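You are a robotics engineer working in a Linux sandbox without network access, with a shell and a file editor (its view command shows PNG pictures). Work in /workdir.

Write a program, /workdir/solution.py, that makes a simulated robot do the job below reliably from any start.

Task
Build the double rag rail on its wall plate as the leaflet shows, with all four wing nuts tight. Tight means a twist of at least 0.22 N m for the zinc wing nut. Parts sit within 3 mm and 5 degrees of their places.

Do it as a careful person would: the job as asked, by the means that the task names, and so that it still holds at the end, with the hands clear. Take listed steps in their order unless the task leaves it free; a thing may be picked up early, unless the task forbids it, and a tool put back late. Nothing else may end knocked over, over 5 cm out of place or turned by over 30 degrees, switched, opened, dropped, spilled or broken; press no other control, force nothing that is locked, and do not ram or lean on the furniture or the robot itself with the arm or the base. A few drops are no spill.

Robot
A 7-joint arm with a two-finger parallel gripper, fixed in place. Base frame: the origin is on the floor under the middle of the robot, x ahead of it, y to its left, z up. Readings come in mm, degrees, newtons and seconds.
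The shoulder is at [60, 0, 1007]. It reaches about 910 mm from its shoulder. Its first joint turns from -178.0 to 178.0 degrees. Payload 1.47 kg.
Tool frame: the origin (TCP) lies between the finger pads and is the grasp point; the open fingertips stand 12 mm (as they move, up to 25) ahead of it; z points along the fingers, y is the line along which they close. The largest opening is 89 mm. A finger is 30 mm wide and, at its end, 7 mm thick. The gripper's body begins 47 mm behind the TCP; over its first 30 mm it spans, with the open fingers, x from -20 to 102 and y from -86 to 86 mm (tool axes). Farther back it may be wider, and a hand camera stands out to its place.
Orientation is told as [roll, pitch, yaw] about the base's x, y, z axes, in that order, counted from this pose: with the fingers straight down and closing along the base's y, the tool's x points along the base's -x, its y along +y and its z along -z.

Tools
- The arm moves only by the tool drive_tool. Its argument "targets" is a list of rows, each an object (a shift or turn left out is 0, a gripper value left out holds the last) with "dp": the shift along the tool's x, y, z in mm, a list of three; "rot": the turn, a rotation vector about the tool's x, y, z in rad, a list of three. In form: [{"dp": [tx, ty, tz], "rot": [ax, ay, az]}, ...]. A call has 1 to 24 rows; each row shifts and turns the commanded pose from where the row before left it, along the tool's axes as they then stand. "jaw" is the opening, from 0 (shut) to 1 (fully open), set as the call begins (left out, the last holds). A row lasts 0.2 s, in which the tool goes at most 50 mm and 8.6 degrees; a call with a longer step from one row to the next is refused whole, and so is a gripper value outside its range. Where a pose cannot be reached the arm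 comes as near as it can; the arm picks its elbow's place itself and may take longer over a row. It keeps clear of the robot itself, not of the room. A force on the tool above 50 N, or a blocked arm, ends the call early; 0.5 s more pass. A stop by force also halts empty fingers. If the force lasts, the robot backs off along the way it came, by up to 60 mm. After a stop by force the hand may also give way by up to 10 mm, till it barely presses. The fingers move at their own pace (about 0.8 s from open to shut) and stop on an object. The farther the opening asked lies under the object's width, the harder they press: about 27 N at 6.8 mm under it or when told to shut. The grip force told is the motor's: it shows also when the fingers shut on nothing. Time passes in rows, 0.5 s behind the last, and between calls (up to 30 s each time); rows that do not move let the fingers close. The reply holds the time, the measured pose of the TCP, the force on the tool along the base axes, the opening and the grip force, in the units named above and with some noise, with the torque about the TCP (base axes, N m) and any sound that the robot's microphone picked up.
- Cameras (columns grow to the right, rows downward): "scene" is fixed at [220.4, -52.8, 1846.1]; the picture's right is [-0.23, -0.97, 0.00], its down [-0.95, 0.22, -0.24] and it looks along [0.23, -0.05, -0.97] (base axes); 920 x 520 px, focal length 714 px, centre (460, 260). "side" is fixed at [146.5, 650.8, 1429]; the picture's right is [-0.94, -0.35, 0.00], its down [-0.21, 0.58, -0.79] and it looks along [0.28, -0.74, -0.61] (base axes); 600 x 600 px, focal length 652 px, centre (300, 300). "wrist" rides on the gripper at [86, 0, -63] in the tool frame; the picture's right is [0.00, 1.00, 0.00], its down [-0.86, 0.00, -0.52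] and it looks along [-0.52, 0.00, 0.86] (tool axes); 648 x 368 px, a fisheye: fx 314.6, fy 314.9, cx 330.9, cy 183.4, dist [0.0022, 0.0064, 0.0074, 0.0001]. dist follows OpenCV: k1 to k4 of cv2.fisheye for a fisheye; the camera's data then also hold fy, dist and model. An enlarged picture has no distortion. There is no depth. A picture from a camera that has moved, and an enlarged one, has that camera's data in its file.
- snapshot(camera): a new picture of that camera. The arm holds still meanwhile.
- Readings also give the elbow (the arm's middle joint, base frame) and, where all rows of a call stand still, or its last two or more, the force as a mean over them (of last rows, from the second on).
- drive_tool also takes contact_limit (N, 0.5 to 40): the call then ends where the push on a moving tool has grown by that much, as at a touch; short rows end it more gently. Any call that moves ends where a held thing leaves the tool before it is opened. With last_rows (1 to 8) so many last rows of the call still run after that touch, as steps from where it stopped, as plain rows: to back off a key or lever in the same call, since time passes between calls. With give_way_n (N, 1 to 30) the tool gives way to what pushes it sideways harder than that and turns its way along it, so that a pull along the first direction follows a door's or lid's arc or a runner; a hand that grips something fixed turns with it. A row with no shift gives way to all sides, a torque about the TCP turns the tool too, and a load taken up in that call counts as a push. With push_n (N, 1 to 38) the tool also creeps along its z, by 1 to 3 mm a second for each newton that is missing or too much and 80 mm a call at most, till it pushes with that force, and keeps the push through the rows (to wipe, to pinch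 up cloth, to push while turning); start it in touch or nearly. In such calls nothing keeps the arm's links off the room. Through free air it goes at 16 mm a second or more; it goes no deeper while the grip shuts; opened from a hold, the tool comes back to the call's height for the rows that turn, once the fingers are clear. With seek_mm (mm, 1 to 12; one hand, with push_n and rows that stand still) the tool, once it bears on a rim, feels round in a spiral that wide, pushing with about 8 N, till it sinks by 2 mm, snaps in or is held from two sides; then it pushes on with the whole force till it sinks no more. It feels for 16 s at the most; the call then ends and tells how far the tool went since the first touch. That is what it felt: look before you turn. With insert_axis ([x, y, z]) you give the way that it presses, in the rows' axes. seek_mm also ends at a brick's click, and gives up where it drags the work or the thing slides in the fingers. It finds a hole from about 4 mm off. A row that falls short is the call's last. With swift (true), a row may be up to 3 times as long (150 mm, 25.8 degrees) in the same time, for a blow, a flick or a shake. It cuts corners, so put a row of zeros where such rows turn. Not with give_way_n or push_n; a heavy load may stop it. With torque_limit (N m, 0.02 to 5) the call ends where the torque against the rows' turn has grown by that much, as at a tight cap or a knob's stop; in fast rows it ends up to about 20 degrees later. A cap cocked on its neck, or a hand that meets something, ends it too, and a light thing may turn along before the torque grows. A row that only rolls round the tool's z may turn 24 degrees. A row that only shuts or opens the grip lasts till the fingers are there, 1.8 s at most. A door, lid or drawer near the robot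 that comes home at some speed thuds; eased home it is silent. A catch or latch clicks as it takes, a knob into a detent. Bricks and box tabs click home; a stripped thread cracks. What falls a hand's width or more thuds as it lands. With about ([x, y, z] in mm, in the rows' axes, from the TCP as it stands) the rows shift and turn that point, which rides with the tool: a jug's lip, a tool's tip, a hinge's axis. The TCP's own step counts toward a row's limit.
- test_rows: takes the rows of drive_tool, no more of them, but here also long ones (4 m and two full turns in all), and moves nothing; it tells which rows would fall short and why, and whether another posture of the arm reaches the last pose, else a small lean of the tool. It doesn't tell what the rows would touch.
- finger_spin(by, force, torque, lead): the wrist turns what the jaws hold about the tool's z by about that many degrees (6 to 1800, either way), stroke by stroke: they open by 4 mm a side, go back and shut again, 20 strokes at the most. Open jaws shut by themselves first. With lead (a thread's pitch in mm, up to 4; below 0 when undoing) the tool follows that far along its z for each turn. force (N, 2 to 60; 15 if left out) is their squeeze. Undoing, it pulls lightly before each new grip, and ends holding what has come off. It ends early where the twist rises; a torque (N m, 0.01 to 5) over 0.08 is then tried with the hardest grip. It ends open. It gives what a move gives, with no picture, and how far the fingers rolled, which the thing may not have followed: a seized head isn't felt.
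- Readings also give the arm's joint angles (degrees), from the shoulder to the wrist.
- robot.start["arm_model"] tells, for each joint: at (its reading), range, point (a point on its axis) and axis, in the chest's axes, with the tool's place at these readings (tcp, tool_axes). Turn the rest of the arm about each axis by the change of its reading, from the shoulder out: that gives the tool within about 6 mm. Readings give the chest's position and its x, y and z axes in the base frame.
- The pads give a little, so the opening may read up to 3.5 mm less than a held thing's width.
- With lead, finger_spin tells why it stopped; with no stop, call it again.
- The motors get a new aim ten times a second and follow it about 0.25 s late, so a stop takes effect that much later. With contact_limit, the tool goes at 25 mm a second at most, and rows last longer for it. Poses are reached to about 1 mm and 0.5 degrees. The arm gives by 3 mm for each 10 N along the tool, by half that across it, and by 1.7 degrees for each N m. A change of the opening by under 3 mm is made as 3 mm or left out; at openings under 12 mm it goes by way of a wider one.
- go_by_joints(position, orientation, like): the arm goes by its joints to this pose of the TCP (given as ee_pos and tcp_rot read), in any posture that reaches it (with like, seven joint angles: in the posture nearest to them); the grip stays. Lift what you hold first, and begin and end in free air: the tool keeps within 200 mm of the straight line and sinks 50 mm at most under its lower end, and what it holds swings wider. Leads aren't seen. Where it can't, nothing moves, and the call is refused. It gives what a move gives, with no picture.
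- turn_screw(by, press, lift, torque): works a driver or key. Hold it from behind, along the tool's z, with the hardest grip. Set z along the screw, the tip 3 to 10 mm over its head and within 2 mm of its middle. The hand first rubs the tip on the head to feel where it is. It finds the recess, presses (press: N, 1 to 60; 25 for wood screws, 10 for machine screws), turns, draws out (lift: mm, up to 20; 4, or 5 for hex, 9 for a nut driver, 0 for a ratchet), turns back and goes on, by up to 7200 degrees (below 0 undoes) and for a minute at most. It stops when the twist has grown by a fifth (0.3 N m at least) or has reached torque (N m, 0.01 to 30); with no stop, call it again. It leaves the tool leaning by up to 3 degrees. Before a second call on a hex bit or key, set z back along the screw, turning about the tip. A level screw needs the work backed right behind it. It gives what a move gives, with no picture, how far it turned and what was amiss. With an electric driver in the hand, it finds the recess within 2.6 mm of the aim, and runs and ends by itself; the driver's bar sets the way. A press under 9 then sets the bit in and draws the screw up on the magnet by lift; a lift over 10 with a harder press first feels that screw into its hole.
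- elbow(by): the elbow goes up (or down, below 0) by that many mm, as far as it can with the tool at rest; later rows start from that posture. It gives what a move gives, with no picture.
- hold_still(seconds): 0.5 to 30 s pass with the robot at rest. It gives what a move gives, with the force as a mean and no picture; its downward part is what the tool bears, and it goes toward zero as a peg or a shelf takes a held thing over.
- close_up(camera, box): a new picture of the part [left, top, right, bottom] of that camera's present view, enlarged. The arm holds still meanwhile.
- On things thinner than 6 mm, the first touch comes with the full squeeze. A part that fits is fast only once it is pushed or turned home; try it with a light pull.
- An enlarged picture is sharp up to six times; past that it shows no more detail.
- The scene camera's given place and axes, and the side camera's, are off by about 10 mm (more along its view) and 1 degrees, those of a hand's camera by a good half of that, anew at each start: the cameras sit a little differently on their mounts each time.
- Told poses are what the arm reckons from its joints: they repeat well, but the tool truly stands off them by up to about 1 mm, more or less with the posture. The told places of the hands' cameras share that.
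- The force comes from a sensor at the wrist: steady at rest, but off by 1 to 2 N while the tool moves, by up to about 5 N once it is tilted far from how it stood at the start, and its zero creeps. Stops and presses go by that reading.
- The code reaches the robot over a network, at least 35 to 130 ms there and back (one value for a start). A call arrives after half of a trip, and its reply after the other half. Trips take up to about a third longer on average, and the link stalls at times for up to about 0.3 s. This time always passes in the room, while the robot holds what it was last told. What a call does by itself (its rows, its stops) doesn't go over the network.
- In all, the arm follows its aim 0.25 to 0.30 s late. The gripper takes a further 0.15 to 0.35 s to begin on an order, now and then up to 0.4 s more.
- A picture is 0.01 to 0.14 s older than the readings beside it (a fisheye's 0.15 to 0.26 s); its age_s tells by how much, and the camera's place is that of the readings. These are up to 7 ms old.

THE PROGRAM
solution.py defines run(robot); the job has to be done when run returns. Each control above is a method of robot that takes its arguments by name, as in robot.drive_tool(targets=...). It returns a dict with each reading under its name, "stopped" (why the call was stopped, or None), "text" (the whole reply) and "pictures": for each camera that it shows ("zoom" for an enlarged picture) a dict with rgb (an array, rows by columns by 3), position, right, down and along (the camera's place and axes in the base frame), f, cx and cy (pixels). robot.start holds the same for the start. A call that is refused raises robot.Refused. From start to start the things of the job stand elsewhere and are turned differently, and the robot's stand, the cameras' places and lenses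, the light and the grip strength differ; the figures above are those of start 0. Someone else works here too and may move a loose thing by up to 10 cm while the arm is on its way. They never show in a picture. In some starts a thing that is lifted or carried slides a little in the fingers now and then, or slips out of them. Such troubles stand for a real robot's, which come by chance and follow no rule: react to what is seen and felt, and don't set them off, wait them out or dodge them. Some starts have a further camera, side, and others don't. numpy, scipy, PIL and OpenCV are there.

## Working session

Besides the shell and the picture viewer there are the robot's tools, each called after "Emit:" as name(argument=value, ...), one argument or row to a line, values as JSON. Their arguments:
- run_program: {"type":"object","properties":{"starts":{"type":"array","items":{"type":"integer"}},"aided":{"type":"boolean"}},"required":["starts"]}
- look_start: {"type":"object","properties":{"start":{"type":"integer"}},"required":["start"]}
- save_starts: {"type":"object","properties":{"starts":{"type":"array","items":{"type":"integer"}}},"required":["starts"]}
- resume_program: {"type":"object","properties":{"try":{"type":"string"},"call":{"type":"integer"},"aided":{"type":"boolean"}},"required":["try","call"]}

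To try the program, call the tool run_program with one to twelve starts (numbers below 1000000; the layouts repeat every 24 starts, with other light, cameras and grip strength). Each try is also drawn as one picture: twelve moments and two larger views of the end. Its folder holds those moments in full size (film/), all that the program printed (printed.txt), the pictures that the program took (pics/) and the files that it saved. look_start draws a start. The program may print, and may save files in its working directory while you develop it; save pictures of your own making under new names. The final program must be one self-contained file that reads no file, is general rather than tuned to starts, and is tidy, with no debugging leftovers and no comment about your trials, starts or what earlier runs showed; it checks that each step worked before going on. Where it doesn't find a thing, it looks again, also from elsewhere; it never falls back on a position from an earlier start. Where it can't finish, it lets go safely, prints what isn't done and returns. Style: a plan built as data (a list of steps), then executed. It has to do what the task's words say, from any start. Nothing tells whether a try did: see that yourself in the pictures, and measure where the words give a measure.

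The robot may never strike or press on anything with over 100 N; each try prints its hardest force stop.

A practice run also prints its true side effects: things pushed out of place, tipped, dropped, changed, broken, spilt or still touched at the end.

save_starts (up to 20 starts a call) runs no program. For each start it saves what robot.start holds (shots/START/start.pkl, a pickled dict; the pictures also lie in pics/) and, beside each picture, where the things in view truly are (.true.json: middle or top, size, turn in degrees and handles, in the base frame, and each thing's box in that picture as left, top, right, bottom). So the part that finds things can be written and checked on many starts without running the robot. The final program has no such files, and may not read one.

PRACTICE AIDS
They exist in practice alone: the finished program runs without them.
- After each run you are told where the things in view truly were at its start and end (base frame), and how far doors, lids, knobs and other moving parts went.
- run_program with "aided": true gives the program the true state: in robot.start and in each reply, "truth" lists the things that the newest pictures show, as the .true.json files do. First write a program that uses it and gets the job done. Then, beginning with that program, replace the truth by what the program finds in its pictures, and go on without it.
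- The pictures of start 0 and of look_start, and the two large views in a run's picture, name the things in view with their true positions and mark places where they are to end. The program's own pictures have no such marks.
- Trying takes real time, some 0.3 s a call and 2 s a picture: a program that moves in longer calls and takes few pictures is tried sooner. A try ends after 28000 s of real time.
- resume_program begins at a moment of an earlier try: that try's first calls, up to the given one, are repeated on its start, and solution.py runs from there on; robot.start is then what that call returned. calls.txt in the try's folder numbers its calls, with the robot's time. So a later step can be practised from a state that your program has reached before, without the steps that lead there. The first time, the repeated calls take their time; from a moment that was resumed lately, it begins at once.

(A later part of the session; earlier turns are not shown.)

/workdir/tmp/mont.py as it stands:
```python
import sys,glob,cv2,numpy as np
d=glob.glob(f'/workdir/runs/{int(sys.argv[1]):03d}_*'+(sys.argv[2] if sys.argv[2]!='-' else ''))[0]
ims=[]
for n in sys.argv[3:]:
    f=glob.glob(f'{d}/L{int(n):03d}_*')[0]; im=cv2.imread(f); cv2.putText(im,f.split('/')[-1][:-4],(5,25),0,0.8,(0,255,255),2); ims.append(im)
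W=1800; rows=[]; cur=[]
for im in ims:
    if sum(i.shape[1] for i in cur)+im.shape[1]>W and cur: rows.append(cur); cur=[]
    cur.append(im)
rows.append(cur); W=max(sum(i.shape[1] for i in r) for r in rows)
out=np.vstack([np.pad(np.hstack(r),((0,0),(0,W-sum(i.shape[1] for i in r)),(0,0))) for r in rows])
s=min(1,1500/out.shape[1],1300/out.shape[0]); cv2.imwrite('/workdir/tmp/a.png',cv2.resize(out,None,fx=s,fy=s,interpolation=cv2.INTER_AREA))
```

Emit:
run_program(
  starts=[97,101,102,107,108,111,112,113,115,116,118,119],
)

```text
start 97: the program ran to its end; ended at 1720 s after 1198 calls; force stops 0; side effects: none; picture: runs/037_start97/film.png
truly, at the start (base frame, mm): wall plate middle [510.0, -20.0, 791.0], turned -90.0 degrees; spacer block middle [515.0, 190.0, 759.0], turned -90.0 degrees; lower saddle middle [515.0, 252.0, 756.0], turned -90.0 degrees; upper clamp middle [514.0, 365.0, 755.0], turned -172.0 degrees; steel strap middle [378.0, 315.0, 760.0], turned -90.0 degrees; rail bar middle [398.0, -20.0, 760.0], turned -90.0 degrees; spacer block middle [515.0, -354.0, 759.0], turned -90.0 degrees; lower saddle middle [547.0, -230.0, 756.0], turned -94.0 degrees; upper clamp middle [515.0, -292.0, 756.0], turned -90.0 degrees; steel strap middle [378.0, -355.0, 760.0], turned -90.0 degrees; rail bar middle [295.0, -49.0, 756.0], turned -101.0 degrees; zinc wing nut middle [364.0, 158.0, 757.0], turned -121.0 degrees; zinc wing nut middle [389.0, 246.0, 757.0], turned -136.0 degrees; zinc wing nut middle [375.0, -268.0, 757.0], turned 0.0 degrees; zinc wing nut middle [433.0, -413.0, 748.0], turned -105.0 degrees; rail board middle [450.0, -20.0, 749.0], turned -90.0 degrees
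truly, at the end (base frame, mm): wall plate middle [509.0, -20.0, 791.0], turned -90.0 degrees; spacer block middle [510.0, 91.0, 780.0], turned -90.0 degrees; lower saddle middle [509.0, -129.0, 797.0], turned -90.0 degrees; upper clamp middle [509.0, -130.0, 812.0], turned 90.0 degrees; steel strap middle [509.0, -130.0, 822.0], turned -90.0 degrees; rail bar middle [529.0, -20.0, 805.0], turned -90.0 degrees; spacer block middle [509.0, -130.0, 780.0], turned -90.0 degrees; lower saddle middle [510.0, 89.0, 797.0], turned -90.0 degrees; upper clamp middle [510.0, 89.0, 812.0], turned -90.0 degrees; steel strap middle [510.0, 89.0, 822.0], turned -90.0 degrees; rail bar middle [489.0, -20.0, 805.0], turned -90.0 degrees; zinc wing nut middle [465.0, -130.0, 834.0], turned 174.0 degrees; zinc wing nut middle [552.0, 90.0, 834.0], turned 40.0 degrees; zinc wing nut middle [466.0, 90.0, 834.0], turned -158.0 degrees; zinc wing nut middle [551.0, -130.0, 834.0], turned -3.0 degrees; rail board middle [450.0, -20.0, 749.0], turned -90.0 degrees
Could not screw on the near right wing nut: the wing nut slipped out of the fingers.
The rag rail is built, and all four wing nuts are tight.

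start 101: the program ran to its end; ended at 1895 s after 1307 calls; force stops 0; side effects: none; picture: runs/037_start101/film.png
truly, at the start (base frame, mm): wall plate middle [517.0, 267.0, 791.0], turned -45.0 degrees; spacer block middle [371.0, 418.0, 759.0], turned -45.0 degrees; lower saddle middle [399.0, 516.0, 753.0], turned 49.0 degrees; upper clamp middle [320.0, 619.0, 747.0], turned 73.0 degrees; steel strap middle [186.0, 408.0, 760.0], turned -45.0 degrees; rail bar middle [438.0, 188.0, 760.0], turned -45.0 degrees; spacer block middle [794.0, 37.0, 759.0], turned 134.0 degrees; lower saddle middle [670.0, 123.0, 756.0], turned -45.0 degrees; upper clamp middle [714.0, 80.0, 756.0], turned -45.0 degrees; steel strap middle [663.0, -62.0, 760.0], turned -45.0 degrees; rail bar middle [440.0, 77.0, 758.0], turned 153.0 degrees; zinc wing nut middle [288.0, 445.0, 757.0], turned -125.0 degrees; zinc wing nut middle [287.0, 322.0, 757.0], turned -36.0 degrees; zinc wing nut middle [732.0, -78.0, 748.0], turned -179.0 degrees; zinc wing nut middle [563.0, -74.0, 748.0], turned 99.0 degrees; rail board middle [475.0, 225.0, 749.0], turned -45.0 degrees
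truly, at the end (base frame, mm): wall plate middle [517.0, 267.0, 791.0], turned -44.0 degrees; spacer block middle [439.0, 344.0, 780.0], turned -44.0 degrees; lower saddle middle [595.0, 190.0, 797.0], turned -44.0 degrees; upper clamp middle [595.0, 189.0, 812.0], turned 135.0 degrees; steel strap middle [596.0, 190.0, 822.0], turned -45.0 degrees; rail bar middle [502.0, 252.0, 805.0], turned -44.0 degrees; spacer block middle [596.0, 191.0, 780.0], turned 136.0 degrees; lower saddle middle [437.0, 343.0, 797.0], turned -44.0 degrees; upper clamp middle [438.0, 343.0, 812.0], turned -44.0 degrees; steel strap middle [439.0, 343.0, 822.0], turned -44.0 degrees; rail bar middle [530.0, 280.0, 805.0], turned 136.0 degrees; zinc wing nut middle [468.0, 374.0, 834.0], turned 51.0 degrees; zinc wing nut middle [408.0, 313.0, 834.0], turned -127.0 degrees; zinc wing nut middle [626.0, 221.0, 834.0], turned -152.0 degrees; zinc wing nut middle [565.0, 159.0, 834.0], turned -151.0 degrees; rail board middle [477.0, 226.0, 749.0], turned -44.0 degrees
The rag rail is built, and all four wing nuts are tight.

start 102: the program ran to its end; ended at 2142 s after 1411 calls; force stops 0; side effects: none; picture: runs/037_start102/film.png
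truly, at the start (base frame, mm): wall plate middle [552.0, 311.0, 791.0], turned -45.0 degrees; spacer block middle [233.0, 353.0, 759.0], turned -53.0 degrees; lower saddle middle [399.0, 457.0, 756.0], turned 158.0 degrees; upper clamp middle [319.0, 551.0, 756.0], turned -45.0 degrees; steel strap middle [221.0, 455.0, 760.0], turned -45.0 degrees; rail bar middle [472.0, 232.0, 760.0], turned -45.0 degrees; spacer block middle [849.0, 60.0, 756.0], turned 157.0 degrees; lower saddle middle [650.0, 119.0, 756.0], turned -64.0 degrees; upper clamp middle [769.0, 154.0, 756.0], turned -130.0 degrees; steel strap middle [695.0, -19.0, 760.0], turned -45.0 degrees; rail bar middle [431.0, 191.0, 760.0], turned -45.0 degrees; zinc wing nut middle [230.0, 544.0, 748.0], turned -143.0 degrees; zinc wing nut middle [280.0, 330.0, 757.0], turned -146.0 degrees; zinc wing nut middle [605.0, -29.0, 757.0], turned 34.0 degrees; zinc wing nut middle [530.0, 18.0, 748.0], turned 143.0 degrees; rail board middle [509.0, 269.0, 749.0], turned -45.0 degrees
truly, at the end (base frame, mm): wall plate middle [550.0, 310.0, 791.0], turned -45.0 degrees; spacer block middle [629.0, 232.0, 780.0], turned -45.0 degrees; lower saddle middle [629.0, 232.0, 797.0], turned 135.0 degrees; upper clamp middle [628.0, 232.0, 812.0], turned -44.0 degrees; steel strap middle [629.0, 232.0, 822.0], turned -44.0 degrees; rail bar middle [565.0, 323.0, 805.0], turned -45.0 degrees; spacer block middle [474.0, 388.0, 780.0], turned 135.0 degrees; lower saddle middle [472.0, 386.0, 797.0], turned -45.0 degrees; upper clamp middle [473.0, 386.0, 812.0], turned -45.0 degrees; steel strap middle [473.0, 387.0, 822.0], turned -45.0 degrees; rail bar middle [536.0, 295.0, 805.0], turned -45.0 degrees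; zinc wing nut middle [597.0, 201.0, 834.0], turned 32.0 degrees; zinc wing nut middle [442.0, 357.0, 834.0], turned 63.0 degrees; zinc wing nut middle [503.0, 418.0, 834.0], turned 54.0 degrees; zinc wing nut middle [658.0, 262.0, 834.0], turned 14.0 degrees; rag rail leaflet middle [736.0, 477.0, 873.0], turned -42.0 degrees
Could not screw on the far right wing nut: the wing nut has rolled.
Could not screw on the far right wing nut: the fingers met something beside the wing nut.
Could not screw on the far right wing nut: the fingers met something beside the wing nut.
Could not screw on the far right wing nut: the fingers met something beside the wing nut.
The rag rail is built, and all four wing nuts are tight.

start 107: the program ran to its end; ended at 1970 s after 1344 calls; force stops 0; side effects: none; picture: runs/037_start107/film.png
truly, at the start (base frame, mm): wall plate middle [556.0, 303.0, 791.0], turned -45.0 degrees; spacer block middle [425.0, 441.0, 759.0], turned -50.0 degrees; lower saddle middle [419.0, 529.0, 756.0], turned -36.0 degrees; upper clamp middle [352.0, 639.0, 753.0], turned 104.0 degrees; steel strap middle [227.0, 450.0, 760.0], turned -45.0 degrees; rail bar middle [441.0, 260.0, 760.0], turned 136.0 degrees; spacer block middle [739.0, 75.0, 759.0], turned -45.0 degrees; lower saddle middle [584.0, 54.0, 756.0], turned -14.0 degrees; upper clamp middle [695.0, 142.0, 756.0], turned -17.0 degrees; steel strap middle [697.0, -28.0, 760.0], turned -45.0 degrees; rail bar middle [435.0, 184.0, 760.0], turned -45.0 degrees; zinc wing nut middle [149.0, 401.0, 748.0], turned -72.0 degrees; zinc wing nut middle [256.0, 324.0, 756.0], turned 81.0 degrees; zinc wing nut middle [834.0, 163.0, 748.0], turned 118.0 degrees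; zinc wing nut middle [490.0, 63.0, 748.0], turned 45.0 degrees; rail board middle [513.0, 261.0, 749.0], turned -45.0 degrees
truly, at the end (base frame, mm): wall plate middle [556.0, 303.0, 791.0], turned -46.0 degrees; spacer block middle [632.0, 225.0, 780.0], turned -46.0 degrees; lower saddle middle [632.0, 224.0, 797.0], turned -46.0 degrees; upper clamp middle [633.0, 224.0, 812.0], turned 134.0 degrees; steel strap middle [633.0, 224.0, 822.0], turned -46.0 degrees; rail bar middle [542.0, 289.0, 805.0], turned 134.0 degrees; spacer block middle [480.0, 382.0, 780.0], turned -46.0 degrees; lower saddle middle [480.0, 382.0, 797.0], turned -46.0 degrees; upper clamp middle [480.0, 382.0, 812.0], turned -46.0 degrees; steel strap middle [480.0, 381.0, 822.0], turned -46.0 degrees; rail bar middle [570.0, 317.0, 805.0], turned -46.0 degrees; zinc wing nut middle [511.0, 412.0, 834.0], turned 51.0 degrees; zinc wing nut middle [449.0, 352.0, 834.0], turned 44.0 degrees; zinc wing nut middle [601.0, 194.0, 834.0], turned -151.0 degrees; zinc wing nut middle [663.0, 253.0, 834.0], turned 36.0 degrees; rail board middle [513.0, 261.0, 749.0], turned -45.0 degrees
Could not put on the right lower saddle: the lower saddle slipped out of the fingers.
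Could not lay in the far rail bar: the rail bar slipped out of the fingers.
The rag rail is built, and all four wing nuts are tight.

start 108: the program ran to its end; ended at 1748 s after 1220 calls; force stops 0; side effects: none; picture: runs/037_start108/film.png
truly, at the start (base frame, mm): wall plate middle [545.0, 230.0, 791.0], turned -45.0 degrees; spacer block middle [401.0, 383.0, 759.0], turned -45.0 degrees; lower saddle middle [280.0, 296.0, 756.0], turned 39.0 degrees; upper clamp middle [360.0, 509.0, 756.0], turned -26.0 degrees; steel strap middle [215.0, 375.0, 760.0], turned -45.0 degrees; rail bar middle [466.0, 151.0, 760.0], turned -45.0 degrees; spacer block middle [824.0, -7.0, 759.0], turned 47.0 degrees; lower saddle middle [721.0, 118.0, 756.0], turned -25.0 degrees; upper clamp middle [740.0, 41.0, 756.0], turned -45.0 degrees; steel strap middle [687.0, -101.0, 760.0], turned -45.0 degrees; rail bar middle [424.0, 110.0, 760.0], turned -45.0 degrees; zinc wing nut middle [206.0, 446.0, 748.0], turned 60.0 degrees; zinc wing nut middle [270.0, 508.0, 748.0], turned -169.0 degrees; zinc wing nut middle [663.0, -11.0, 757.0], turned -75.0 degrees; zinc wing nut middle [581.0, -115.0, 748.0], turned 6.0 degrees; rail board middle [503.0, 188.0, 749.0], turned -45.0 degrees
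truly, at the end (base frame, mm): wall plate middle [543.0, 230.0, 791.0], turned -46.0 degrees; spacer block middle [620.0, 152.0, 780.0], turned -46.0 degrees; lower saddle middle [467.0, 309.0, 797.0], turned -46.0 degrees; upper clamp middle [620.0, 151.0, 812.0], turned -46.0 degrees; steel strap middle [467.0, 310.0, 822.0], turned -46.0 degrees; rail bar middle [528.0, 217.0, 805.0], turned -46.0 degrees; spacer block middle [466.0, 310.0, 780.0], turned 134.0 degrees; lower saddle middle [620.0, 151.0, 797.0], turned -46.0 degrees; upper clamp middle [467.0, 309.0, 812.0], turned -46.0 degrees; steel strap middle [620.0, 151.0, 822.0], turned -46.0 degrees; rail bar middle [558.0, 244.0, 805.0], turned -46.0 degrees; zinc wing nut middle [588.0, 121.0, 834.0], turned 17.0 degrees; zinc wing nut middle [497.0, 339.0, 834.0], turned 39.0 degrees; zinc wing nut middle [435.0, 279.0, 834.0], turned -135.0 degrees; zinc wing nut middle [650.0, 181.0, 834.0], turned -157.0 degrees; rail board middle [503.0, 188.0, 749.0], turned -45.0 degrees
The rag rail is built, and all four wing nuts are tight.

start 111: the program ran to its end; ended at 1914 s after 1330 calls; force stops 0; side effects: none; picture: runs/037_start111/film.png
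truly, at the start (base frame, mm): wall plate middle [552.0, 240.0, 791.0], turned -45.0 degrees; spacer block middle [404.0, 373.0, 759.0], turned -56.0 degrees; lower saddle middle [400.0, 472.0, 756.0], turned -25.0 degrees; upper clamp middle [351.0, 554.0, 756.0], turned -52.0 degrees; steel strap middle [221.0, 384.0, 760.0], turned -45.0 degrees; rail bar middle [472.0, 161.0, 760.0], turned -45.0 degrees; spacer block middle [853.0, -16.0, 756.0], turned -22.0 degrees; lower saddle middle [636.0, -30.0, 756.0], turned -138.0 degrees; upper clamp middle [749.0, 22.0, 756.0], turned -180.0 degrees; steel strap middle [695.0, -90.0, 760.0], turned -45.0 degrees; rail bar middle [431.0, 120.0, 760.0], turned -45.0 degrees; zinc wing nut middle [258.0, 488.0, 748.0], turned 32.0 degrees; zinc wing nut middle [224.0, 308.0, 757.0], turned 52.0 degrees; zinc wing nut middle [457.0, 29.0, 748.0], turned -28.0 degrees; zinc wing nut middle [588.0, -111.0, 748.0], turned -121.0 degrees; rail board middle [509.0, 198.0, 749.0], turned -45.0 degrees
truly, at the end (base frame, mm): wall plate middle [552.0, 238.0, 791.0], turned -45.0 degrees; spacer block middle [630.0, 160.0, 780.0], turned -45.0 degrees; lower saddle middle [475.0, 317.0, 797.0], turned -45.0 degrees; upper clamp middle [475.0, 316.0, 812.0], turned -45.0 degrees; steel strap middle [630.0, 160.0, 822.0], turned -45.0 degrees; rail bar middle [566.0, 253.0, 805.0], turned -46.0 degrees; spacer block middle [476.0, 317.0, 780.0], turned -45.0 degrees; lower saddle middle [630.0, 160.0, 797.0], turned -45.0 degrees; upper clamp middle [630.0, 160.0, 812.0], turned 135.0 degrees; steel strap middle [476.0, 317.0, 822.0], turned -45.0 degrees; rail bar middle [538.0, 225.0, 805.0], turned -45.0 degrees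; zinc wing nut middle [598.0, 130.0, 834.0], turned 20.0 degrees; zinc wing nut middle [444.0, 286.0, 834.0], turned 47.0 degrees; zinc wing nut middle [505.0, 347.0, 834.0], turned 44.0 degrees; zinc wing nut middle [660.0, 190.0, 834.0], turned -156.0 degrees; rail board middle [510.0, 198.0, 749.0], turned -45.0 degrees
The rag rail is built, and all four wing nuts are tight.

start 112: the program ran to its end; ended at 1783 s after 1223 calls; force stops 0; side effects: none; picture: runs/037_start112/film.png
truly, at the start (base frame, mm): wall plate middle [411.0, 363.0, 791.0], turned -46.0 degrees; spacer block middle [268.0, 517.0, 759.0], turned -46.0 degrees; lower saddle middle [283.0, 605.0, 756.0], turned -48.0 degrees; upper clamp middle [195.0, 681.0, 756.0], turned 104.0 degrees; steel strap middle [83.0, 511.0, 760.0], turned -46.0 degrees; rail bar middle [321.0, 293.0, 760.0], turned -47.0 degrees; spacer block middle [666.0, 159.0, 759.0], turned -49.0 degrees; lower saddle middle [562.0, 216.0, 756.0], turned -46.0 degrees; upper clamp middle [605.0, 172.0, 756.0], turned -46.0 degrees; steel strap middle [551.0, 31.0, 760.0], turned -46.0 degrees; rail bar middle [290.0, 244.0, 760.0], turned -46.0 degrees; zinc wing nut middle [-11.0, 487.0, 748.0], turned -37.0 degrees; zinc wing nut middle [100.0, 472.0, 757.0], turned -148.0 degrees; zinc wing nut middle [472.0, 114.0, 757.0], turned 29.0 degrees; zinc wing nut middle [459.0, 51.0, 757.0], turned -70.0 degrees; rail board middle [369.0, 321.0, 749.0], turned -46.0 degrees
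truly, at the end (base frame, mm): wall plate middle [410.0, 363.0, 791.0], turned -46.0 degrees; spacer block middle [487.0, 284.0, 780.0], turned -46.0 degrees; lower saddle middle [487.0, 284.0, 797.0], turned -46.0 degrees; upper clamp middle [487.0, 283.0, 812.0], turned 134.0 degrees; steel strap middle [334.0, 442.0, 822.0], turned -46.0 degrees; rail bar middle [424.0, 377.0, 805.0], turned -46.0 degrees; spacer block middle [334.0, 443.0, 780.0], turned -46.0 degrees; lower saddle middle [334.0, 442.0, 797.0], turned -46.0 degrees; upper clamp middle [334.0, 442.0, 812.0], turned -46.0 degrees; steel strap middle [488.0, 284.0, 822.0], turned -46.0 degrees; rail bar middle [396.0, 349.0, 805.0], turned 134.0 degrees; zinc wing nut middle [518.0, 314.0, 834.0], turned 41.0 degrees; zinc wing nut middle [456.0, 254.0, 834.0], turned 41.0 degrees; zinc wing nut middle [303.0, 412.0, 834.0], turned 73.0 degrees; zinc wing nut middle [365.0, 472.0, 834.0], turned -118.0 degrees; rail board middle [369.0, 321.0, 749.0], turned -46.0 degrees
Could not lay in the near rail bar: the rail bar slipped out of the fingers.
Could not screw on the near left wing nut: the fingers missed the wing nut.
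The rag rail is built, and all four wing nuts are tight.

start 113: the program ran to its end; ended at 1665 s after 1170 calls; force stops 0; side effects: none; picture: runs/037_start113/film.png
truly, at the start (base frame, mm): wall plate middle [534.0, -150.0, 791.0], turned 93.0 degrees; spacer block middle [515.0, 61.0, 759.0], turned -91.0 degrees; lower saddle middle [516.0, 123.0, 756.0], turned -91.0 degrees; upper clamp middle [599.0, 219.0, 756.0], turned 37.0 degrees; steel strap middle [380.0, 188.0, 760.0], turned -91.0 degrees; rail bar middle [395.0, -147.0, 760.0], turned -91.0 degrees; spacer block middle [568.0, -528.0, 759.0], turned -11.0 degrees; lower saddle middle [510.0, -359.0, 756.0], turned -91.0 degrees; upper clamp middle [352.0, -413.0, 756.0], turned -104.0 degrees; steel strap middle [371.0, -482.0, 760.0], turned -91.0 degrees; rail bar middle [347.0, -211.0, 760.0], turned 84.0 degrees; zinc wing nut middle [364.0, 103.0, 757.0], turned 124.0 degrees; zinc wing nut middle [290.0, -47.0, 748.0], turned -88.0 degrees; zinc wing nut middle [399.0, -543.0, 748.0], turned 109.0 degrees; zinc wing nut middle [409.0, -330.0, 757.0], turned -121.0 degrees; rail board middle [447.0, -148.0, 749.0], turned -91.0 degrees
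truly, at the end (base frame, mm): wall plate middle [531.0, -149.0, 791.0], turned 93.0 degrees; spacer block middle [537.0, -259.0, 780.0], turned -87.0 degrees; lower saddle middle [537.0, -259.0, 797.0], turned -88.0 degrees; upper clamp middle [527.0, -39.0, 812.0], turned 92.0 degrees; steel strap middle [527.0, -39.0, 822.0], turned -87.0 degrees; rail bar middle [512.0, -151.0, 805.0], turned -88.0 degrees; spacer block middle [526.0, -40.0, 780.0], turned 92.0 degrees; lower saddle middle [527.0, -39.0, 797.0], turned -87.0 degrees; upper clamp middle [537.0, -260.0, 812.0], turned -88.0 degrees; steel strap middle [537.0, -259.0, 822.0], turned -88.0 degrees; rail bar middle [552.0, -149.0, 805.0], turned 92.0 degrees; zinc wing nut middle [569.0, -37.0, 834.0], turned 8.0 degrees; zinc wing nut middle [493.0, -261.0, 834.0], turned 158.0 degrees; zinc wing nut middle [579.0, -257.0, 834.0], turned 163.0 degrees; zinc wing nut middle [483.0, -41.0, 834.0], turned 7.0 degrees; rag rail leaflet middle [774.0, -135.0, 873.0], turned -87.0 degrees
The rag rail is built, and all four wing nuts are tight.

start 115: the program ran to its end; ended at 1891 s after 1310 calls; force stops 0; side effects: none; picture: runs/037_start115/film.png
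truly, at the start (base frame, mm): wall plate middle [516.0, 276.0, 791.0], turned -45.0 degrees; spacer block middle [384.0, 524.0, 759.0], turned 106.0 degrees; lower saddle middle [279.0, 582.0, 755.0], turned 49.0 degrees; upper clamp middle [262.0, 375.0, 756.0], turned 81.0 degrees; steel strap middle [186.0, 419.0, 760.0], turned -45.0 degrees; rail bar middle [437.0, 197.0, 760.0], turned -45.0 degrees; spacer block middle [846.0, 49.0, 757.0], turned 37.0 degrees; lower saddle middle [701.0, 161.0, 756.0], turned 142.0 degrees; upper clamp middle [712.0, 87.0, 756.0], turned -45.0 degrees; steel strap middle [660.0, -54.0, 760.0], turned -45.0 degrees; rail bar middle [396.0, 156.0, 760.0], turned -45.0 degrees; zinc wing nut middle [374.0, 112.0, 748.0], turned -104.0 degrees; zinc wing nut middle [185.0, 334.0, 757.0], turned -19.0 degrees; zinc wing nut middle [644.0, 16.0, 757.0], turned -35.0 degrees; zinc wing nut middle [733.0, 52.0, 757.0], turned 24.0 degrees
truly, at the end (base frame, mm): wall plate middle [515.0, 275.0, 791.0], turned -46.0 degrees; spacer block middle [592.0, 196.0, 780.0], turned 134.0 degrees; lower saddle middle [592.0, 196.0, 797.0], turned -46.0 degrees; upper clamp middle [438.0, 354.0, 812.0], turned 134.0 degrees; steel strap middle [592.0, 197.0, 822.0], turned -45.0 degrees; rail bar middle [529.0, 289.0, 805.0], turned -46.0 degrees; spacer block middle [438.0, 354.0, 780.0], turned 135.0 degrees; lower saddle middle [439.0, 353.0, 797.0], turned 134.0 degrees; upper clamp middle [592.0, 196.0, 812.0], turned -46.0 degrees; steel strap middle [438.0, 354.0, 822.0], turned -45.0 degrees; rail bar middle [501.0, 261.0, 805.0], turned -46.0 degrees; zinc wing nut middle [622.0, 226.0, 834.0], turned 28.0 degrees; zinc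 wing nut middle [407.0, 323.0, 834.0], turned 59.0 degrees; zinc wing nut middle [561.0, 166.0, 834.0], turned -149.0 degrees; zinc wing nut middle [469.0, 383.0, 834.0], turned -135.0 degrees; rail board middle [474.0, 233.0, 749.0], turned -45.0 degrees
Could not put on the right spacer block: the arm did not get through: stopped in row 4: the held thing left the tool; the commanded pose is now the measured one.
Could not screw on the near right wing nut: the wing nut has rolled.
The rag rail is built, and all four wing nuts are tight.

start 116: the program ran to its end; ended at 1899 s after 1275 calls; force stops 0; side effects: none; picture: runs/037_start116/film.png
truly, at the start (base frame, mm): wall plate middle [507.0, -80.0, 791.0], turned -92.0 degrees; spacer block middle [494.0, 138.0, 759.0], turned 115.0 degrees; lower saddle middle [295.0, 233.0, 747.0], turned 179.0 degrees; upper clamp middle [517.0, 325.0, 747.0], turned -95.0 degrees; steel strap middle [386.0, 259.0, 760.0], turned -92.0 degrees; rail bar middle [395.0, -77.0, 760.0], turned -92.0 degrees; spacer block middle [501.0, -414.0, 759.0], turned -92.0 degrees; lower saddle middle [505.0, -290.0, 756.0], turned -92.0 degrees; upper clamp middle [551.0, -363.0, 756.0], turned -80.0 degrees; steel strap middle [364.0, -411.0, 760.0], turned -92.0 degrees; rail bar middle [337.0, -75.0, 760.0], turned -92.0 degrees; zinc wing nut middle [597.0, 161.0, 757.0], turned 121.0 degrees; zinc wing nut middle [368.0, 167.0, 757.0], turned 82.0 degrees; zinc wing nut middle [271.0, -372.0, 748.0], turned 30.0 degrees; zinc wing nut middle [341.0, -277.0, 757.0], turned -148.0 degrees; rail board middle [447.0, -78.0, 749.0], turned -92.0 degrees
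truly, at the end (base frame, mm): wall plate middle [505.0, -79.0, 791.0], turned -92.0 degrees; spacer block middle [501.0, -190.0, 780.0], turned 88.0 degrees; lower saddle middle [500.0, -189.0, 797.0], turned 88.0 degrees; upper clamp middle [500.0, -189.0, 812.0], turned -92.0 degrees; steel strap middle [500.0, -189.0, 822.0], turned -92.0 degrees; rail bar middle [524.0, -79.0, 805.0], turned -92.0 degrees; spacer block middle [509.0, 31.0, 780.0], turned -92.0 degrees; lower saddle middle [509.0, 32.0, 797.0], turned -92.0 degrees; upper clamp middle [509.0, 31.0, 812.0], turned -92.0 degrees; steel strap middle [509.0, 31.0, 822.0], turned -92.0 degrees; rail bar middle [485.0, -78.0, 805.0], turned -92.0 degrees; zinc wing nut middle [466.0, 33.0, 834.0], turned 15.0 degrees; zinc wing nut middle [552.0, 29.0, 834.0], turned 10.0 degrees; zinc wing nut middle [543.0, -190.0, 834.0], turned -3.0 degrees; zinc wing nut middle [457.0, -187.0, 834.0], turned 149.0 degrees; rail board middle [447.0, -78.0, 749.0], turned -92.0 degrees
Could not put on the right upper clamp: the upper clamp slipped out of the fingers.
The rag rail is built, and all four wing nuts are tight.

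start 118: the program ran to its end; ended at 2147 s after 1471 calls; force stops 0; side effects: none; picture: runs/037_start118/film.png
truly, at the start (base frame, mm): wall plate middle [510.0, -170.0, 791.0], turned -90.0 degrees; spacer block middle [546.0, 33.0, 759.0], turned -77.0 degrees; lower saddle middle [387.0, 73.0, 756.0], turned 165.0 degrees; upper clamp middle [563.0, 191.0, 756.0], turned 41.0 degrees; steel strap middle [378.0, 165.0, 760.0], turned -90.0 degrees; rail bar middle [398.0, -170.0, 760.0], turned -90.0 degrees; spacer block middle [429.0, -454.0, 759.0], turned 92.0 degrees; lower saddle middle [479.0, -362.0, 756.0], turned -89.0 degrees; upper clamp middle [571.0, -442.0, 756.0], turned 89.0 degrees; steel strap middle [378.0, -505.0, 760.0], turned -90.0 degrees; rail bar middle [340.0, -170.0, 760.0], turned -90.0 degrees; zinc wing nut middle [317.0, 15.0, 757.0], turned -81.0 degrees; zinc wing nut middle [314.0, 80.0, 756.0], turned 67.0 degrees; zinc wing nut middle [475.0, -557.0, 748.0], turned -58.0 degrees; zinc wing nut middle [613.0, -489.0, 748.0], turned -97.0 degrees; rail board middle [450.0, -170.0, 749.0], turned -90.0 degrees
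truly, at the end (base frame, mm): wall plate middle [509.0, -169.0, 791.0], turned -91.0 degrees; spacer block middle [507.0, -279.0, 780.0], turned -91.0 degrees; lower saddle middle [511.0, -59.0, 797.0], turned 89.0 degrees; upper clamp middle [507.0, -280.0, 812.0], turned 89.0 degrees; steel strap middle [511.0, -60.0, 822.0], turned -91.0 degrees; rail bar middle [529.0, -170.0, 805.0], turned -91.0 degrees; spacer block middle [511.0, -60.0, 780.0], turned 89.0 degrees; lower saddle middle [507.0, -279.0, 797.0], turned -91.0 degrees; upper clamp middle [511.0, -60.0, 812.0], turned 89.0 degrees; steel strap middle [507.0, -280.0, 822.0], turned -91.0 degrees; rail bar middle [489.0, -170.0, 805.0], turned -91.0 degrees; zinc wing nut middle [468.0, -59.0, 834.0], turned 1.0 degrees; zinc wing nut middle [554.0, -60.0, 834.0], turned -3.0 degrees; zinc wing nut middle [550.0, -280.0, 834.0], turned 155.0 degrees; zinc wing nut middle [464.0, -278.0, 834.0], turned 154.0 degrees; rail board middle [450.0, -170.0, 749.0], turned -90.0 degrees
Could not put on the right upper clamp: the upper clamp slipped out of the fingers.
Could not put on the left steel strap: the steel strap slipped out of the fingers.
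Could not screw on the far right wing nut: the arm did not get through: stopped in row 22: the held thing left the tool; the commanded pose is now the measured one.
The rag rail is built, and all four wing nuts are tight.

start 119: the program ran to its end; ended at 1363 s after 1089 calls; force stops 0; side effects: none; picture: runs/037_start119/film.png
truly, at the start (base frame, mm): wall plate middle [472.0, 325.0, 791.0], turned -45.0 degrees; spacer block middle [328.0, 478.0, 759.0], turned -45.0 degrees; lower saddle middle [325.0, 580.0, 756.0], turned -36.0 degrees; upper clamp middle [240.0, 566.0, 756.0], turned -45.0 degrees; steel strap middle [142.0, 470.0, 760.0], turned -45.0 degrees; rail bar middle [393.0, 246.0, 760.0], turned -45.0 degrees; spacer block middle [711.0, 92.0, 759.0], turned -45.0 degrees; lower saddle middle [614.0, 167.0, 756.0], turned -64.0 degrees; upper clamp middle [668.0, 136.0, 756.0], turned -45.0 degrees; steel strap middle [615.0, -5.0, 760.0], turned -45.0 degrees; rail bar middle [360.0, 105.0, 751.0], turned -45.0 degrees; zinc wing nut middle [256.0, 478.0, 757.0], turned 105.0 degrees; zinc wing nut middle [261.0, 407.0, 757.0], turned 124.0 degrees; zinc wing nut middle [596.0, 71.0, 757.0], turned 27.0 degrees; zinc wing nut middle [447.0, 118.0, 757.0], turned 22.0 degrees
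truly, at the end (base frame, mm): wall plate middle [473.0, 326.0, 791.0], turned -45.0 degrees; spacer block middle [396.0, 404.0, 780.0], turned -45.0 degrees; lower saddle middle [551.0, 248.0, 797.0], turned -45.0 degrees; upper clamp middle [240.0, 566.0, 756.0], turned -45.0 degrees; steel strap middle [142.0, 470.0, 760.0], turned -45.0 degrees; rail bar middle [486.0, 341.0, 805.0], turned -45.0 degrees; spacer block middle [550.0, 248.0, 780.0], turned -45.0 degrees; lower saddle middle [395.0, 405.0, 797.0], turned -45.0 degrees; upper clamp middle [668.0, 136.0, 756.0], turned -45.0 degrees; steel strap middle [615.0, -5.0, 760.0], turned -45.0 degrees; rail bar middle [430.0, 341.0, 807.0], turned -45.0 degrees; zinc wing nut middle [256.0, 478.0, 757.0], turned 105.0 degrees; zinc wing nut middle [261.0, 407.0, 757.0], turned 124.0 degrees; zinc wing nut middle [596.0, 71.0, 757.0], turned 27.0 degrees; zinc wing nut middle [447.0, 118.0, 757.0], turned 22.0 degrees; rail board middle [430.0, 283.0, 749.0], turned -45.0 degrees
Could not lay in the near rail bar: the rail bar is not in its grooves.
Could not lay in the near rail bar: no rail bar is to be seen.
Could not lay in the near rail bar: there is no way to take the rail bar.
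Could not lay in the near rail bar: the rail bar is not in its grooves.
Could not lay in the near rail bar: the rail bar is not in its grooves.
Could not lay in the near rail bar: the rail bar is not in its grooves.
Could not lay in the near rail bar: the rail bar is not in its grooves.
Could not lay in the near rail bar: the rail bar is not in its grooves.
Not done: lay in the near rail bar; put on the left upper clamp; put on the right upper clamp; put on the left steel strap; put on the right steel strap; centre the far rail bar; centre the near rail bar; screw on the near left wing nut; screw on the far left wing nut; screw on the near right wing nut; screw on the far right wing nut; check that the near left wing nut is still tight; check that the far left wing nut is still tight; check that the near right wing nut is still tight; check that the far right wing nut is still tight.
```

```bash
cd /workdir; f=runs/037_start119/log.txt; l=$(grep -n "checkpoint 6 " $f | cut -d: -f1); sed -n "$l,\$p" $f | sed 's/0.00 \[0. 0. 0.\] \[0. 0. 0.\]//' | grep -v "^   call" | cut -c1-170 | head -120
```

```text
== checkpoint 6 call 316
 66 c317 t427 grasp open 28 width 16 bite 9.0 polar [317.  19. 769.   0.   0. -64.] 0.00 [-0.   0.  18.1] [-179.9    0.    -0. ]
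 67 c322 t436 hover rail bar 0.82 [358.8 105.  750.8] [ -0.   -0.3 -45. ] moved [-0.5  0.8 -0.3] [-0.3 -0.3 -0. ]
 68 c326 t444 shut width 15.9 force 21.7 [-0.6, -0.7, 0.2] 0.00 [ 0.3  0.1 17.8] [-179.8    0.     0.1]
 69 c330 t449 cap unmoved 0.00 0.58 [41.7 -3.3 -3.9] [0. 0. 0.]
 70 c334 t452 cap unmoved 0.45 0.46 [-6.2 -2.9  3.4] [0. 0. 0.]
 71 c335 t452 plate  0.78 [471.9 324.8 749.1] [  0.    0.  -45.2] moved [0.1 0.2 0. ] [-0.   0.  -0.1]
 72 c343 t462 entered [-0.1, -0.2, -1.3] 0.00 [  1.3  -0.5 -36.8] [ 0.  -0.1 -0.2]
 73 c344 t466 seated h 0.0 [-2.1, -2.4, 6.0] 0.00 [ 0.8 -0.8 -2.9] [ 0.1 -0.3 -0.2]
 74 c351 t474 plate  0.84 [472.2 324.  749.1] [  0.   -0.1 -45.2] moved [ 0.4 -0.8 -0. ] [-0.  -0.1 -0. ]
 75 c356 t478 plate  0.78 [471.8 324.6 748.9] [  0.    0.  -45.2] moved [-0.4  0.5 -0.1] [ 0.   0.1 -0. ]
 76 c357 t478 bar shade 0.72 0.26 [-4.8 -0.9 -0. ] [0. 0. 0.]
 77 c361 t482 plate  0.72 [472.3 324.8 749.2] [  0.    0.  -45.1] moved [0.4 0.2 0.3] [-0.  0.  0.]
 78 c366 t485 plate  0.72 [472.1 325.  749.4] [  0.    0.  -45.2] moved [-0.1  0.3  0.2] [ 0.  0. -0.]
 79 c367 t485 bar shade 0.66 0.28 [-4.8 -0.4 -0. ] [0. 0. 0.]
 80 c371 t489 plate  0.80 [472.1 324.3 749.1] [ -0.   -0.1 -45.1] moved [-0.1 -0.7 -0.3] [-0.1 -0.1  0. ]
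 81 c376 t493 plate  0.81 [471.8 324.6 749.1] [  0.    0.  -45.2] moved [-0.3  0.2  0. ] [ 0.1  0.1 -0. ]
 82 c377 t493 bar shade 0.85 0.30 [-4.4  1.3 -0. ] [0. 0. 0.]
 83 c377 t493 !!! lay in the near rail bar: the rail bar is not in its grooves 
 84 c399 t518 plate  0.61 [472.3 324.3 749. ] [  0.   -0.  -45.2] moved [ 0.5 -0.3 -0.1] [-0.  -0.1 -0. ]
 85 c407 t528 examine rail bar 0.12 [448.8 345.2 773.1] [ -1.4  -3.3 -44.5]
 86 c415 t537 examine rail bar 0.12 [475.2 343.6 818.3] [ -6.8   3.2 133. ]
 87 c423 t546 examine rail bar 0.28 [462.7 337.  823.3] [ -2.8   0.9 140.6]
 88 c431 t557 examine rail bar 0.04 [434.1 340.6 781.9] [  3.1   8.5 -43.3]
 89 c439 t566 examine wing nut -0.05 [524.  293.9 764.6] [-34.2 -32.7 -36.5]
 90 c447 t576 examine wing nut 0.14 [446.3 367.  777.3] [  5.9   4.1 134.9]
 91 c455 t588 examine wing nut 0.08 [502.6 308.4 783.2] [ 92.  -20.2 137.9]
 92 c463 t597 examine wing nut 0.18 [353.3 425.3 778.4] [ 80.4 120.3  87.7]
 93 c471 t610 examine wing nut -0.12 [470.3 321.1 763.5] [-35.2 -75.8 -58.8]
 94 c479 t620 examine wing nut 0.28 [595.1  69.5 757. ] [ -51.   113.  -124.9]
 95 c487 t632 examine wing nut 0.38 [446.3 116.9 757.3] [86.8 21.  13.3]
 96 c495 t644 examine wing nut 0.44 [261.5 405.2 756.9] [36.  96.3 81.2]
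 97 c495 t644 !!! lay in the near rail bar: no rail bar is to be seen 
 98 c513 t664 twisted [127.9, -31.3, -116.9, 83.4, -8.0, 57.4, -40.5] 0.00 [ 711.6   15.  1084.3] [-150.7  -61.9  -41.5]
 99 c515 t672 untwisted [-0.6, 19.5, 2.0, 67.1, -0.4, 93.5, -43.6] 0.00 [ 620.3    9.8 1116.8] [-166.   -68.6   -0.1]
100 c519 t677 plate  0.61 [472.  324.4 749. ] [  0.   -0.  -45.2] moved [-0.3  0.1  0. ] [-0.  0.  0.]
101 c527 t688 examine rail bar -1.12 [433.3 344.4 744.8] [  1.    2.4 -46.8]
102 c535 t696 examine rail bar 0.30 [478.6 331.  809.3] [  2.7  -1.1 139.9]
103 c543 t706 examine rail bar 0.25 [477.  322.8 837.1] [ 17.1  -6.8 141.9]
104 c551 t717 examine rail bar 0.38 [441.5 354.9 794.8] [  1.1   3.6 -36.8]
105 c559 t728 examine wing nut 0.03 [480.4 275.  768.5] [-27.5 -37.9 -30.1]
106 c567 t738 examine wing nut 0.05 [455.6 302.1 771.9] [111.1 -36.3  84.2]
107 c575 t747 examine wing nut 0.02 [438.6 325.7 775.7] [-40.  -87.2 -69.7]
108 c575 t747 !!! lay in the near rail bar: there is no way to take the rail bar 
109 c597 t796 plate  0.65 [472.5 324.5 748.8] [  0.   -0.  -45.1] moved [ 0.4  0.1 -0.3] [ 0. -0.  0.]
110 c605 t807 examine rail bar 0.38 [426.7 339.8 786.4] [  2.8   6.7 -45.7]
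111 c613 t816 examine rail bar 0.45 [431.7 344.  792.9] [  1.3   4.2 -42.9]
112 c614 t816 grasp open 24 width 16 bite 9.0 polar [507.  43. 811.   4.   0. -86.] 0.00 [ 0.  0. 18.] [179.7  -0.   -0. ]
113 c619 t828 hover rail bar 0.46 [431.4 344.2 792.8] [  1.2   4.1 -43. ] moved [-0.3  0.2 -0.2] [-0.1 -0.1 -0.1]
114 c627 t840 shut width 15.6 force 21.9 [-0.7, -1.1, -0.5] 0.00 [ 0.5 -0.6 17.6] [179.6   0.6  -0.2]
115 c631 t845 cap unmoved 0.00 0.28 [68.   0.7  4.6] [0. 0. 0.]
116 c635 t848 cap unmoved 0.00 0.51 [39.3 -2.7 -3.7] [0. 0. 0.]
117 c636 t848 plate  0.74 [472.3 324.9 748.9] [ -0.   -0.  -45.3] moved [-0.2  0.4  0.1] [-0.   0.  -0.1]
118 c642 t856 entered [-0.3, -0.2, -1.2] 0.00 [  1.9  -0.1 -37.1] [ 0.4 -0.1 -0.2]
119 c643 t860 seated h 0.0 [-0.1, 0.0, -1.2] 0.00 [ 0.7 -0.6 -0.3] [ 0.4 -0.1 -0.2]
120 c650 t868 plate  0.89 [472.3 324.6 748.9] [  0.   -0.  -45.1] moved [ 0.  -0.3  0.1] [ 0.  -0.   0.1]
121 c655 t871 plate  0.85 [472.2 324.6 749. ] [  0.    0.  -45.2] moved [-0.1 -0.1  0. ] [ 0.  0. -0.]
122 c656 t871 bar shade 0.65 0.27 [-5.3 -3.2 -0. ] [0. 0. 0.]
123 c660 t875 plate  0.71 [472.6 324.8 749.3] [ -0.   -0.  -45.1] moved [0.4 0.2 0.3] [-0.1 -0.   0. ]
124 c665 t879 plate  0.72 [472.2 325.  749.5] [  0.1   0.  -45.2] moved [-0.5  0.3  0.2] [ 0.1  0.  -0. ]
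125 c666 t879 bar shade 0.73 0.25 [-4.8 -2.7 -0. ] [0. 0. 0.]
126 c670 t883 plate  0.80 [472.  324.4 749.1] [ -0.   -0.1 -45.1] moved [-0.2 -0.7 -0.4] [-0.1 -0.1  0. ]
127 c675 t886 plate  0.80 [471.8 324.3 748.9] [  0.   -0.  -45.2] moved [-0.2 -0.1 -0.2] [ 0.1  0.1 -0. ]
128 c676 t886 bar shade 0.95 0.29 [-4.4  0.8 -0. ] [0. 0. 0.]
129 c676 t886 !!! lay in the near rail bar: the rail bar is not in its grooves 
130 c699 t911 plate  0.60 [472.4 324.7 748.9] [  0.   -0.  -45.1] moved [0.5 0.4 0. ] [-0. -0.  0.]
131 c707 t921 examine rail bar -0.09 [437.9 339.7 764.3] [ -1.6  -3.6 -48.9]
132 c715 t929 examine rail bar 0.22 [455.4 318.2 796.7] [  3.7  -0.1 119. ]
133 c723 t938 examine rail bar 0.48 [429.7 337.7 807.4] [ -2.1   0.8 134.3]
134 c724 t938 grasp open 28 width 16 bite 9.0 polar [501.  42. 825.  -2.  -0. -88.] 0.00 [ 0.   0.  18.1] [ -0.  180.    0.1]
135 c729 t947 hover rail bar 0.83 [429.3 338.9 807.2] [ -2.4   1.  134.4] moved [-0.4  1.1 -0.2] [-0.2 -0.2  0.1]
136 c735 t958 shut width 15.9 force 22.4 [0.0, 0.3, 0.0] 0.00 [ 1.7  0.8 17.1] [  -0.1 -179.9    0.2]
137 c739 t962 cap unmoved 0.00 0.55 [47.9  3.9 -8.2] [0. 0. 0.]
138 c743 t965 cap unmoved 0.32 0.44 [14.3 -3.9 -2.9] [0. 0. 0.]
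139 c744 t965 plate  0.76 [472.2 324.8 749. ] [ -0.   -0.1 -45.2] moved [-0.2  0.1  0.1] [-0.  -0.  -0.1]
140 c748 t971 entered [-0.3, 0.1, -1.4] 0.00 [  3.2   0.1 -36.1] [-0.1 -0.2  0.1]
141 c749 t975 seated h 0.0 [0.6, -0.5, 3.0] 0.00 [-0.2 -0.7 -0.4] [-0.  -0.5  0.1]
142 c756 t983 plate  0.86 [472.6 324.3 749.1] [  0.   -0.1 -45.1] moved [ 0.4 -0.5  0.1] [ 0.  -0.   0.1]
143 c761 t986 plate  0.83 [472.2 324.6 748.8] [  0.    0.  -45.2] moved [-0.4  0.2 -0.2] [ 0.1  0.1 -0.1]
144 c762 t986 bar shade 0.77 0.23 [-8.5  0.9 -0. ] [0. 0. 0.]
145 c766 t990 plate  0.72 [472.6 324.5 749.2] [  0.   -0.  -45.2] moved [ 0.4 -0.1  0.4] [-0. -0. -0.]
146 c771 t994 plate  0.72 [472.4 325.  749.4] [  0.1   0.  -45.3] moved [-0.1  0.5  0.2] [ 0.1  0.  -0.1]
147 c772 t994 bar shade 0.71 0.28 [-5.3 -0.4 -0. ] [0. 0. 0.]
148 c776 t998 plate  0.79 [471.8 324.3 749.1] [ -0.   -0.1 -45.1] moved [-0.6 -0.7 -0.3] [-0.1 -0.1  0.2]
149 c782 t1003 plate  0.80 [471.7 324.5 749. ] [  0.    0.  -45.1] moved [-0.1  0.2 -0.1] [ 0.1  0.1 -0. ]
150 c783 t1003 bar shade 0.90 0.27 [-4.6 -1.7 -0. ] [0. 0. 0.]
151 c783 t1003 !!! lay in the near rail bar: the rail bar is not in its grooves 
152 c785 t1006 twisted [118.9, -4.7, -105.0, 133.9, 47.6, 30.8, -90.5] 0.00 [535.7 171.6 907.6] [-131.9  -83.5  -41.5]
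153 c787 t1012 untwisted [19.5, 19.0, 0.1, 67.6, 0.2, 93.3, -45.2] 0.00 [ 586.1  188.3 1117.9] [-151.8  -96.3   -0.2]
154 c807 t1035 plate  0.60 [472.3 324.5 749. ] [ -0.    0.  -45.1] moved [ 0.6 -0.  -0. ] [-0. -0.  0.]
155 c815 t1046 examine rail bar 0.57 [425.  344.5 805.3] [  0.1  -0.1 -45.3]
156 c816 t1046 grasp open 28 width 16 bite 9.0 polar [502.  43. 823.  -0.  -0. -89.] 0.00 [ 0.   0.  18.1] [-179.9    0.    -0. ]
157 c821 t1053 hover rail bar 0.81 [424.  345.3 805.1] [ -0.1  -0.4 -45.2] moved [-1.   0.8 -0.2] [-0.2 -0.2  0. ]
158 c825 t1061 shut width 15.9 force 22.4 [-0.2, 0.2, 0.0] 0.00 [ 1.1 -0.1 17.4] [-179.9    0.2   -0.2]
159 c829 t1066 cap unmoved 0.00 0.48 [48.5  3.3 -2.3] [0. 0. 0.]
160 c833 t1069 cap unmoved 0.00 0.51 [37.6 -3.  -0.5] [0. 0. 0.]
161 c834 t1069 plate  0.79 [472.2 324.7 749.1] [ -0.   -0.  -45.2] moved [-0.1  0.2  0.1] [-0.  -0.  -0.1]
162 c838 t1075 entered [-0.2, 0.0, -1.4] 0.00 [ -0.2   0.6 -37. ] [ 0.1 -0.  -0.2]
163 c839 t1078 seated h 0.0 [-1.8, -1.5, 6.3] 0.00 [ 0.7 -0.1 -3.5] [ 0.2  0.3 -0.1]
164 c846 t1087 plate  0.88 [472.4 324.6 749. ] [  0.   -0.  -45.1] moved [ 0.2 -0.1 -0. ] [ 0.  -0.   0.1]
165 c851 t1090 plate  0.82 [471.8 324.6 748.9] [  0.   -0.  -45.1] moved [-0.6 -0.1 -0.1] [ 0.  0. -0.]
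166 c852 t1090 bar shade 0.80 0.25 [-8.5 -0.4 -0. ] [0. 0. 0.]
167 c856 t1094 plate  0.71 [472.6 324.4 749.2] [ -0.   -0.  -45.2] moved [ 0.7 -0.1  0.3] [-0.   0.  -0.1]
168 c861 t1098 plate  0.72 [472.4 325.  749.4] [  0.    0.1 -45.2] moved [-0.2  0.6  0.2] [ 0.   0.1 -0.1]
169 c862 t1098 bar shade 0.74 0.26 [-8.5  1.4 -0. ] [0. 0. 0.]
170 c866 t1102 plate  0.81 [472.2 324.5 749.3] [ -0.1  -0.1 -45.1] moved [-0.1 -0.6 -0.1] [-0.1 -0.1  0.1]
171 c872 t1107 plate  0.77 [471.4 324.4 749.1] [  0.    0.  -45.1] moved [-0.8 -0.  -0.2] [0.1 0.1 0. ]
172 c873 t1107 bar shade 0.87 0.27 [-4.6 -1.6  0. ] [0. 0. 0.]
173 c873 t1107 !!! lay in the near rail bar: the rail bar is not in its grooves 
174 c875 t1110 twisted [132.6, -3.1, -119.2, 133.3, 49.8, 32.2, -92.0] 0.00 [537.4 171.7 908.4] [-131.9  -83.6  -41.5]
175 c877 t1116 untwisted [19.5, 18.7, 0.5, 67.8, -0.3, 93.1, -44.8] 0.00 [ 585.4  189.4 1120.3] [151.8  96.1   0.7]
176 c897 t1137 plate  0.61 [472.3 324.8 749. ] [  0.    0.  -45.1] moved [ 0.9  0.3 -0.1] [ 0. -0. -0.]
177 c905 t1147 examine rail bar -1.44 [423.  341.1 735.5] [  0.    0.  -46.7]
178 c913 t1155 examine rail bar 0.29 [469.1 326.1 797.5] [  3.2  -1.6 125.6]
179 c921 t1165 examine rail bar 0.50 [428.9 335.3 810.4] [ -3.9   1.7 133.5]
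180 c922 t1165 grasp open 28 width 16 bite 9.0 polar [499.  42. 828.  -3.  -0. -89.] 0.00 [-0.   0.  18.1] [  -0. -180.    0.]
181 c927 t1174 hover rail bar 0.78 [429.2 336.2 810.1] [ -3.8   1.7 133.8] moved [ 0.3  1.  -0.4] [0.  0.  0.3]
182 c931 t1182 shut width 15.9 force 21.9 [0.3, 1.3, 1.8] 0.00 [ 1.1  1.4 18.7] [ -0.2 179.9  -0.2]
183 c935 t1187 cap unmoved 0.00 0.56 [ 50.9   4.1 -11.2] [0. 0. 0.]
184 c939 t1190 cap unmoved 0.00 0.51 [33.  -2.6  2.3] [0. 0. 0.]
```

```bash
cd /workdir; python3 tmp/mont.py 037 start119 67 69 70 115 116 137 76 82; grep -h " cap " runs/037*/log.txt | awk '$7<0.7' | wc -l;  grep " cap " runs/037*/log.txt | awk '$7<0.8' | cut -c1-100 | grep -v 119
```

```text
15
runs/037_start101/log.txt: 63 c331 t444 cap unmoved 0.66 0.66 [-0.8  0.4  1. ] [0. 0. 0.]
runs/037_start101/log.txt: 74 c372 t494 cap unmoved 0.15 0.89 [28.9  0.3  0.6] [0. 0. 0.]
runs/037_start102/log.txt: 63 c343 t486 cap unmoved 0.49 0.88 [-31.1   0.8   1.1] [0. 0. 0.]
runs/037_start116/log.txt: 57 c299 t416 cap unmoved 0.78 0.78 [-3.7  0.2  1.1] [0. 0. 0.]
runs/037_start116/log.txt: 68 c340 t467 cap unmoved 0.76 0.77 [-3.4  0.3  1.5] [0. 0. 0.]
```

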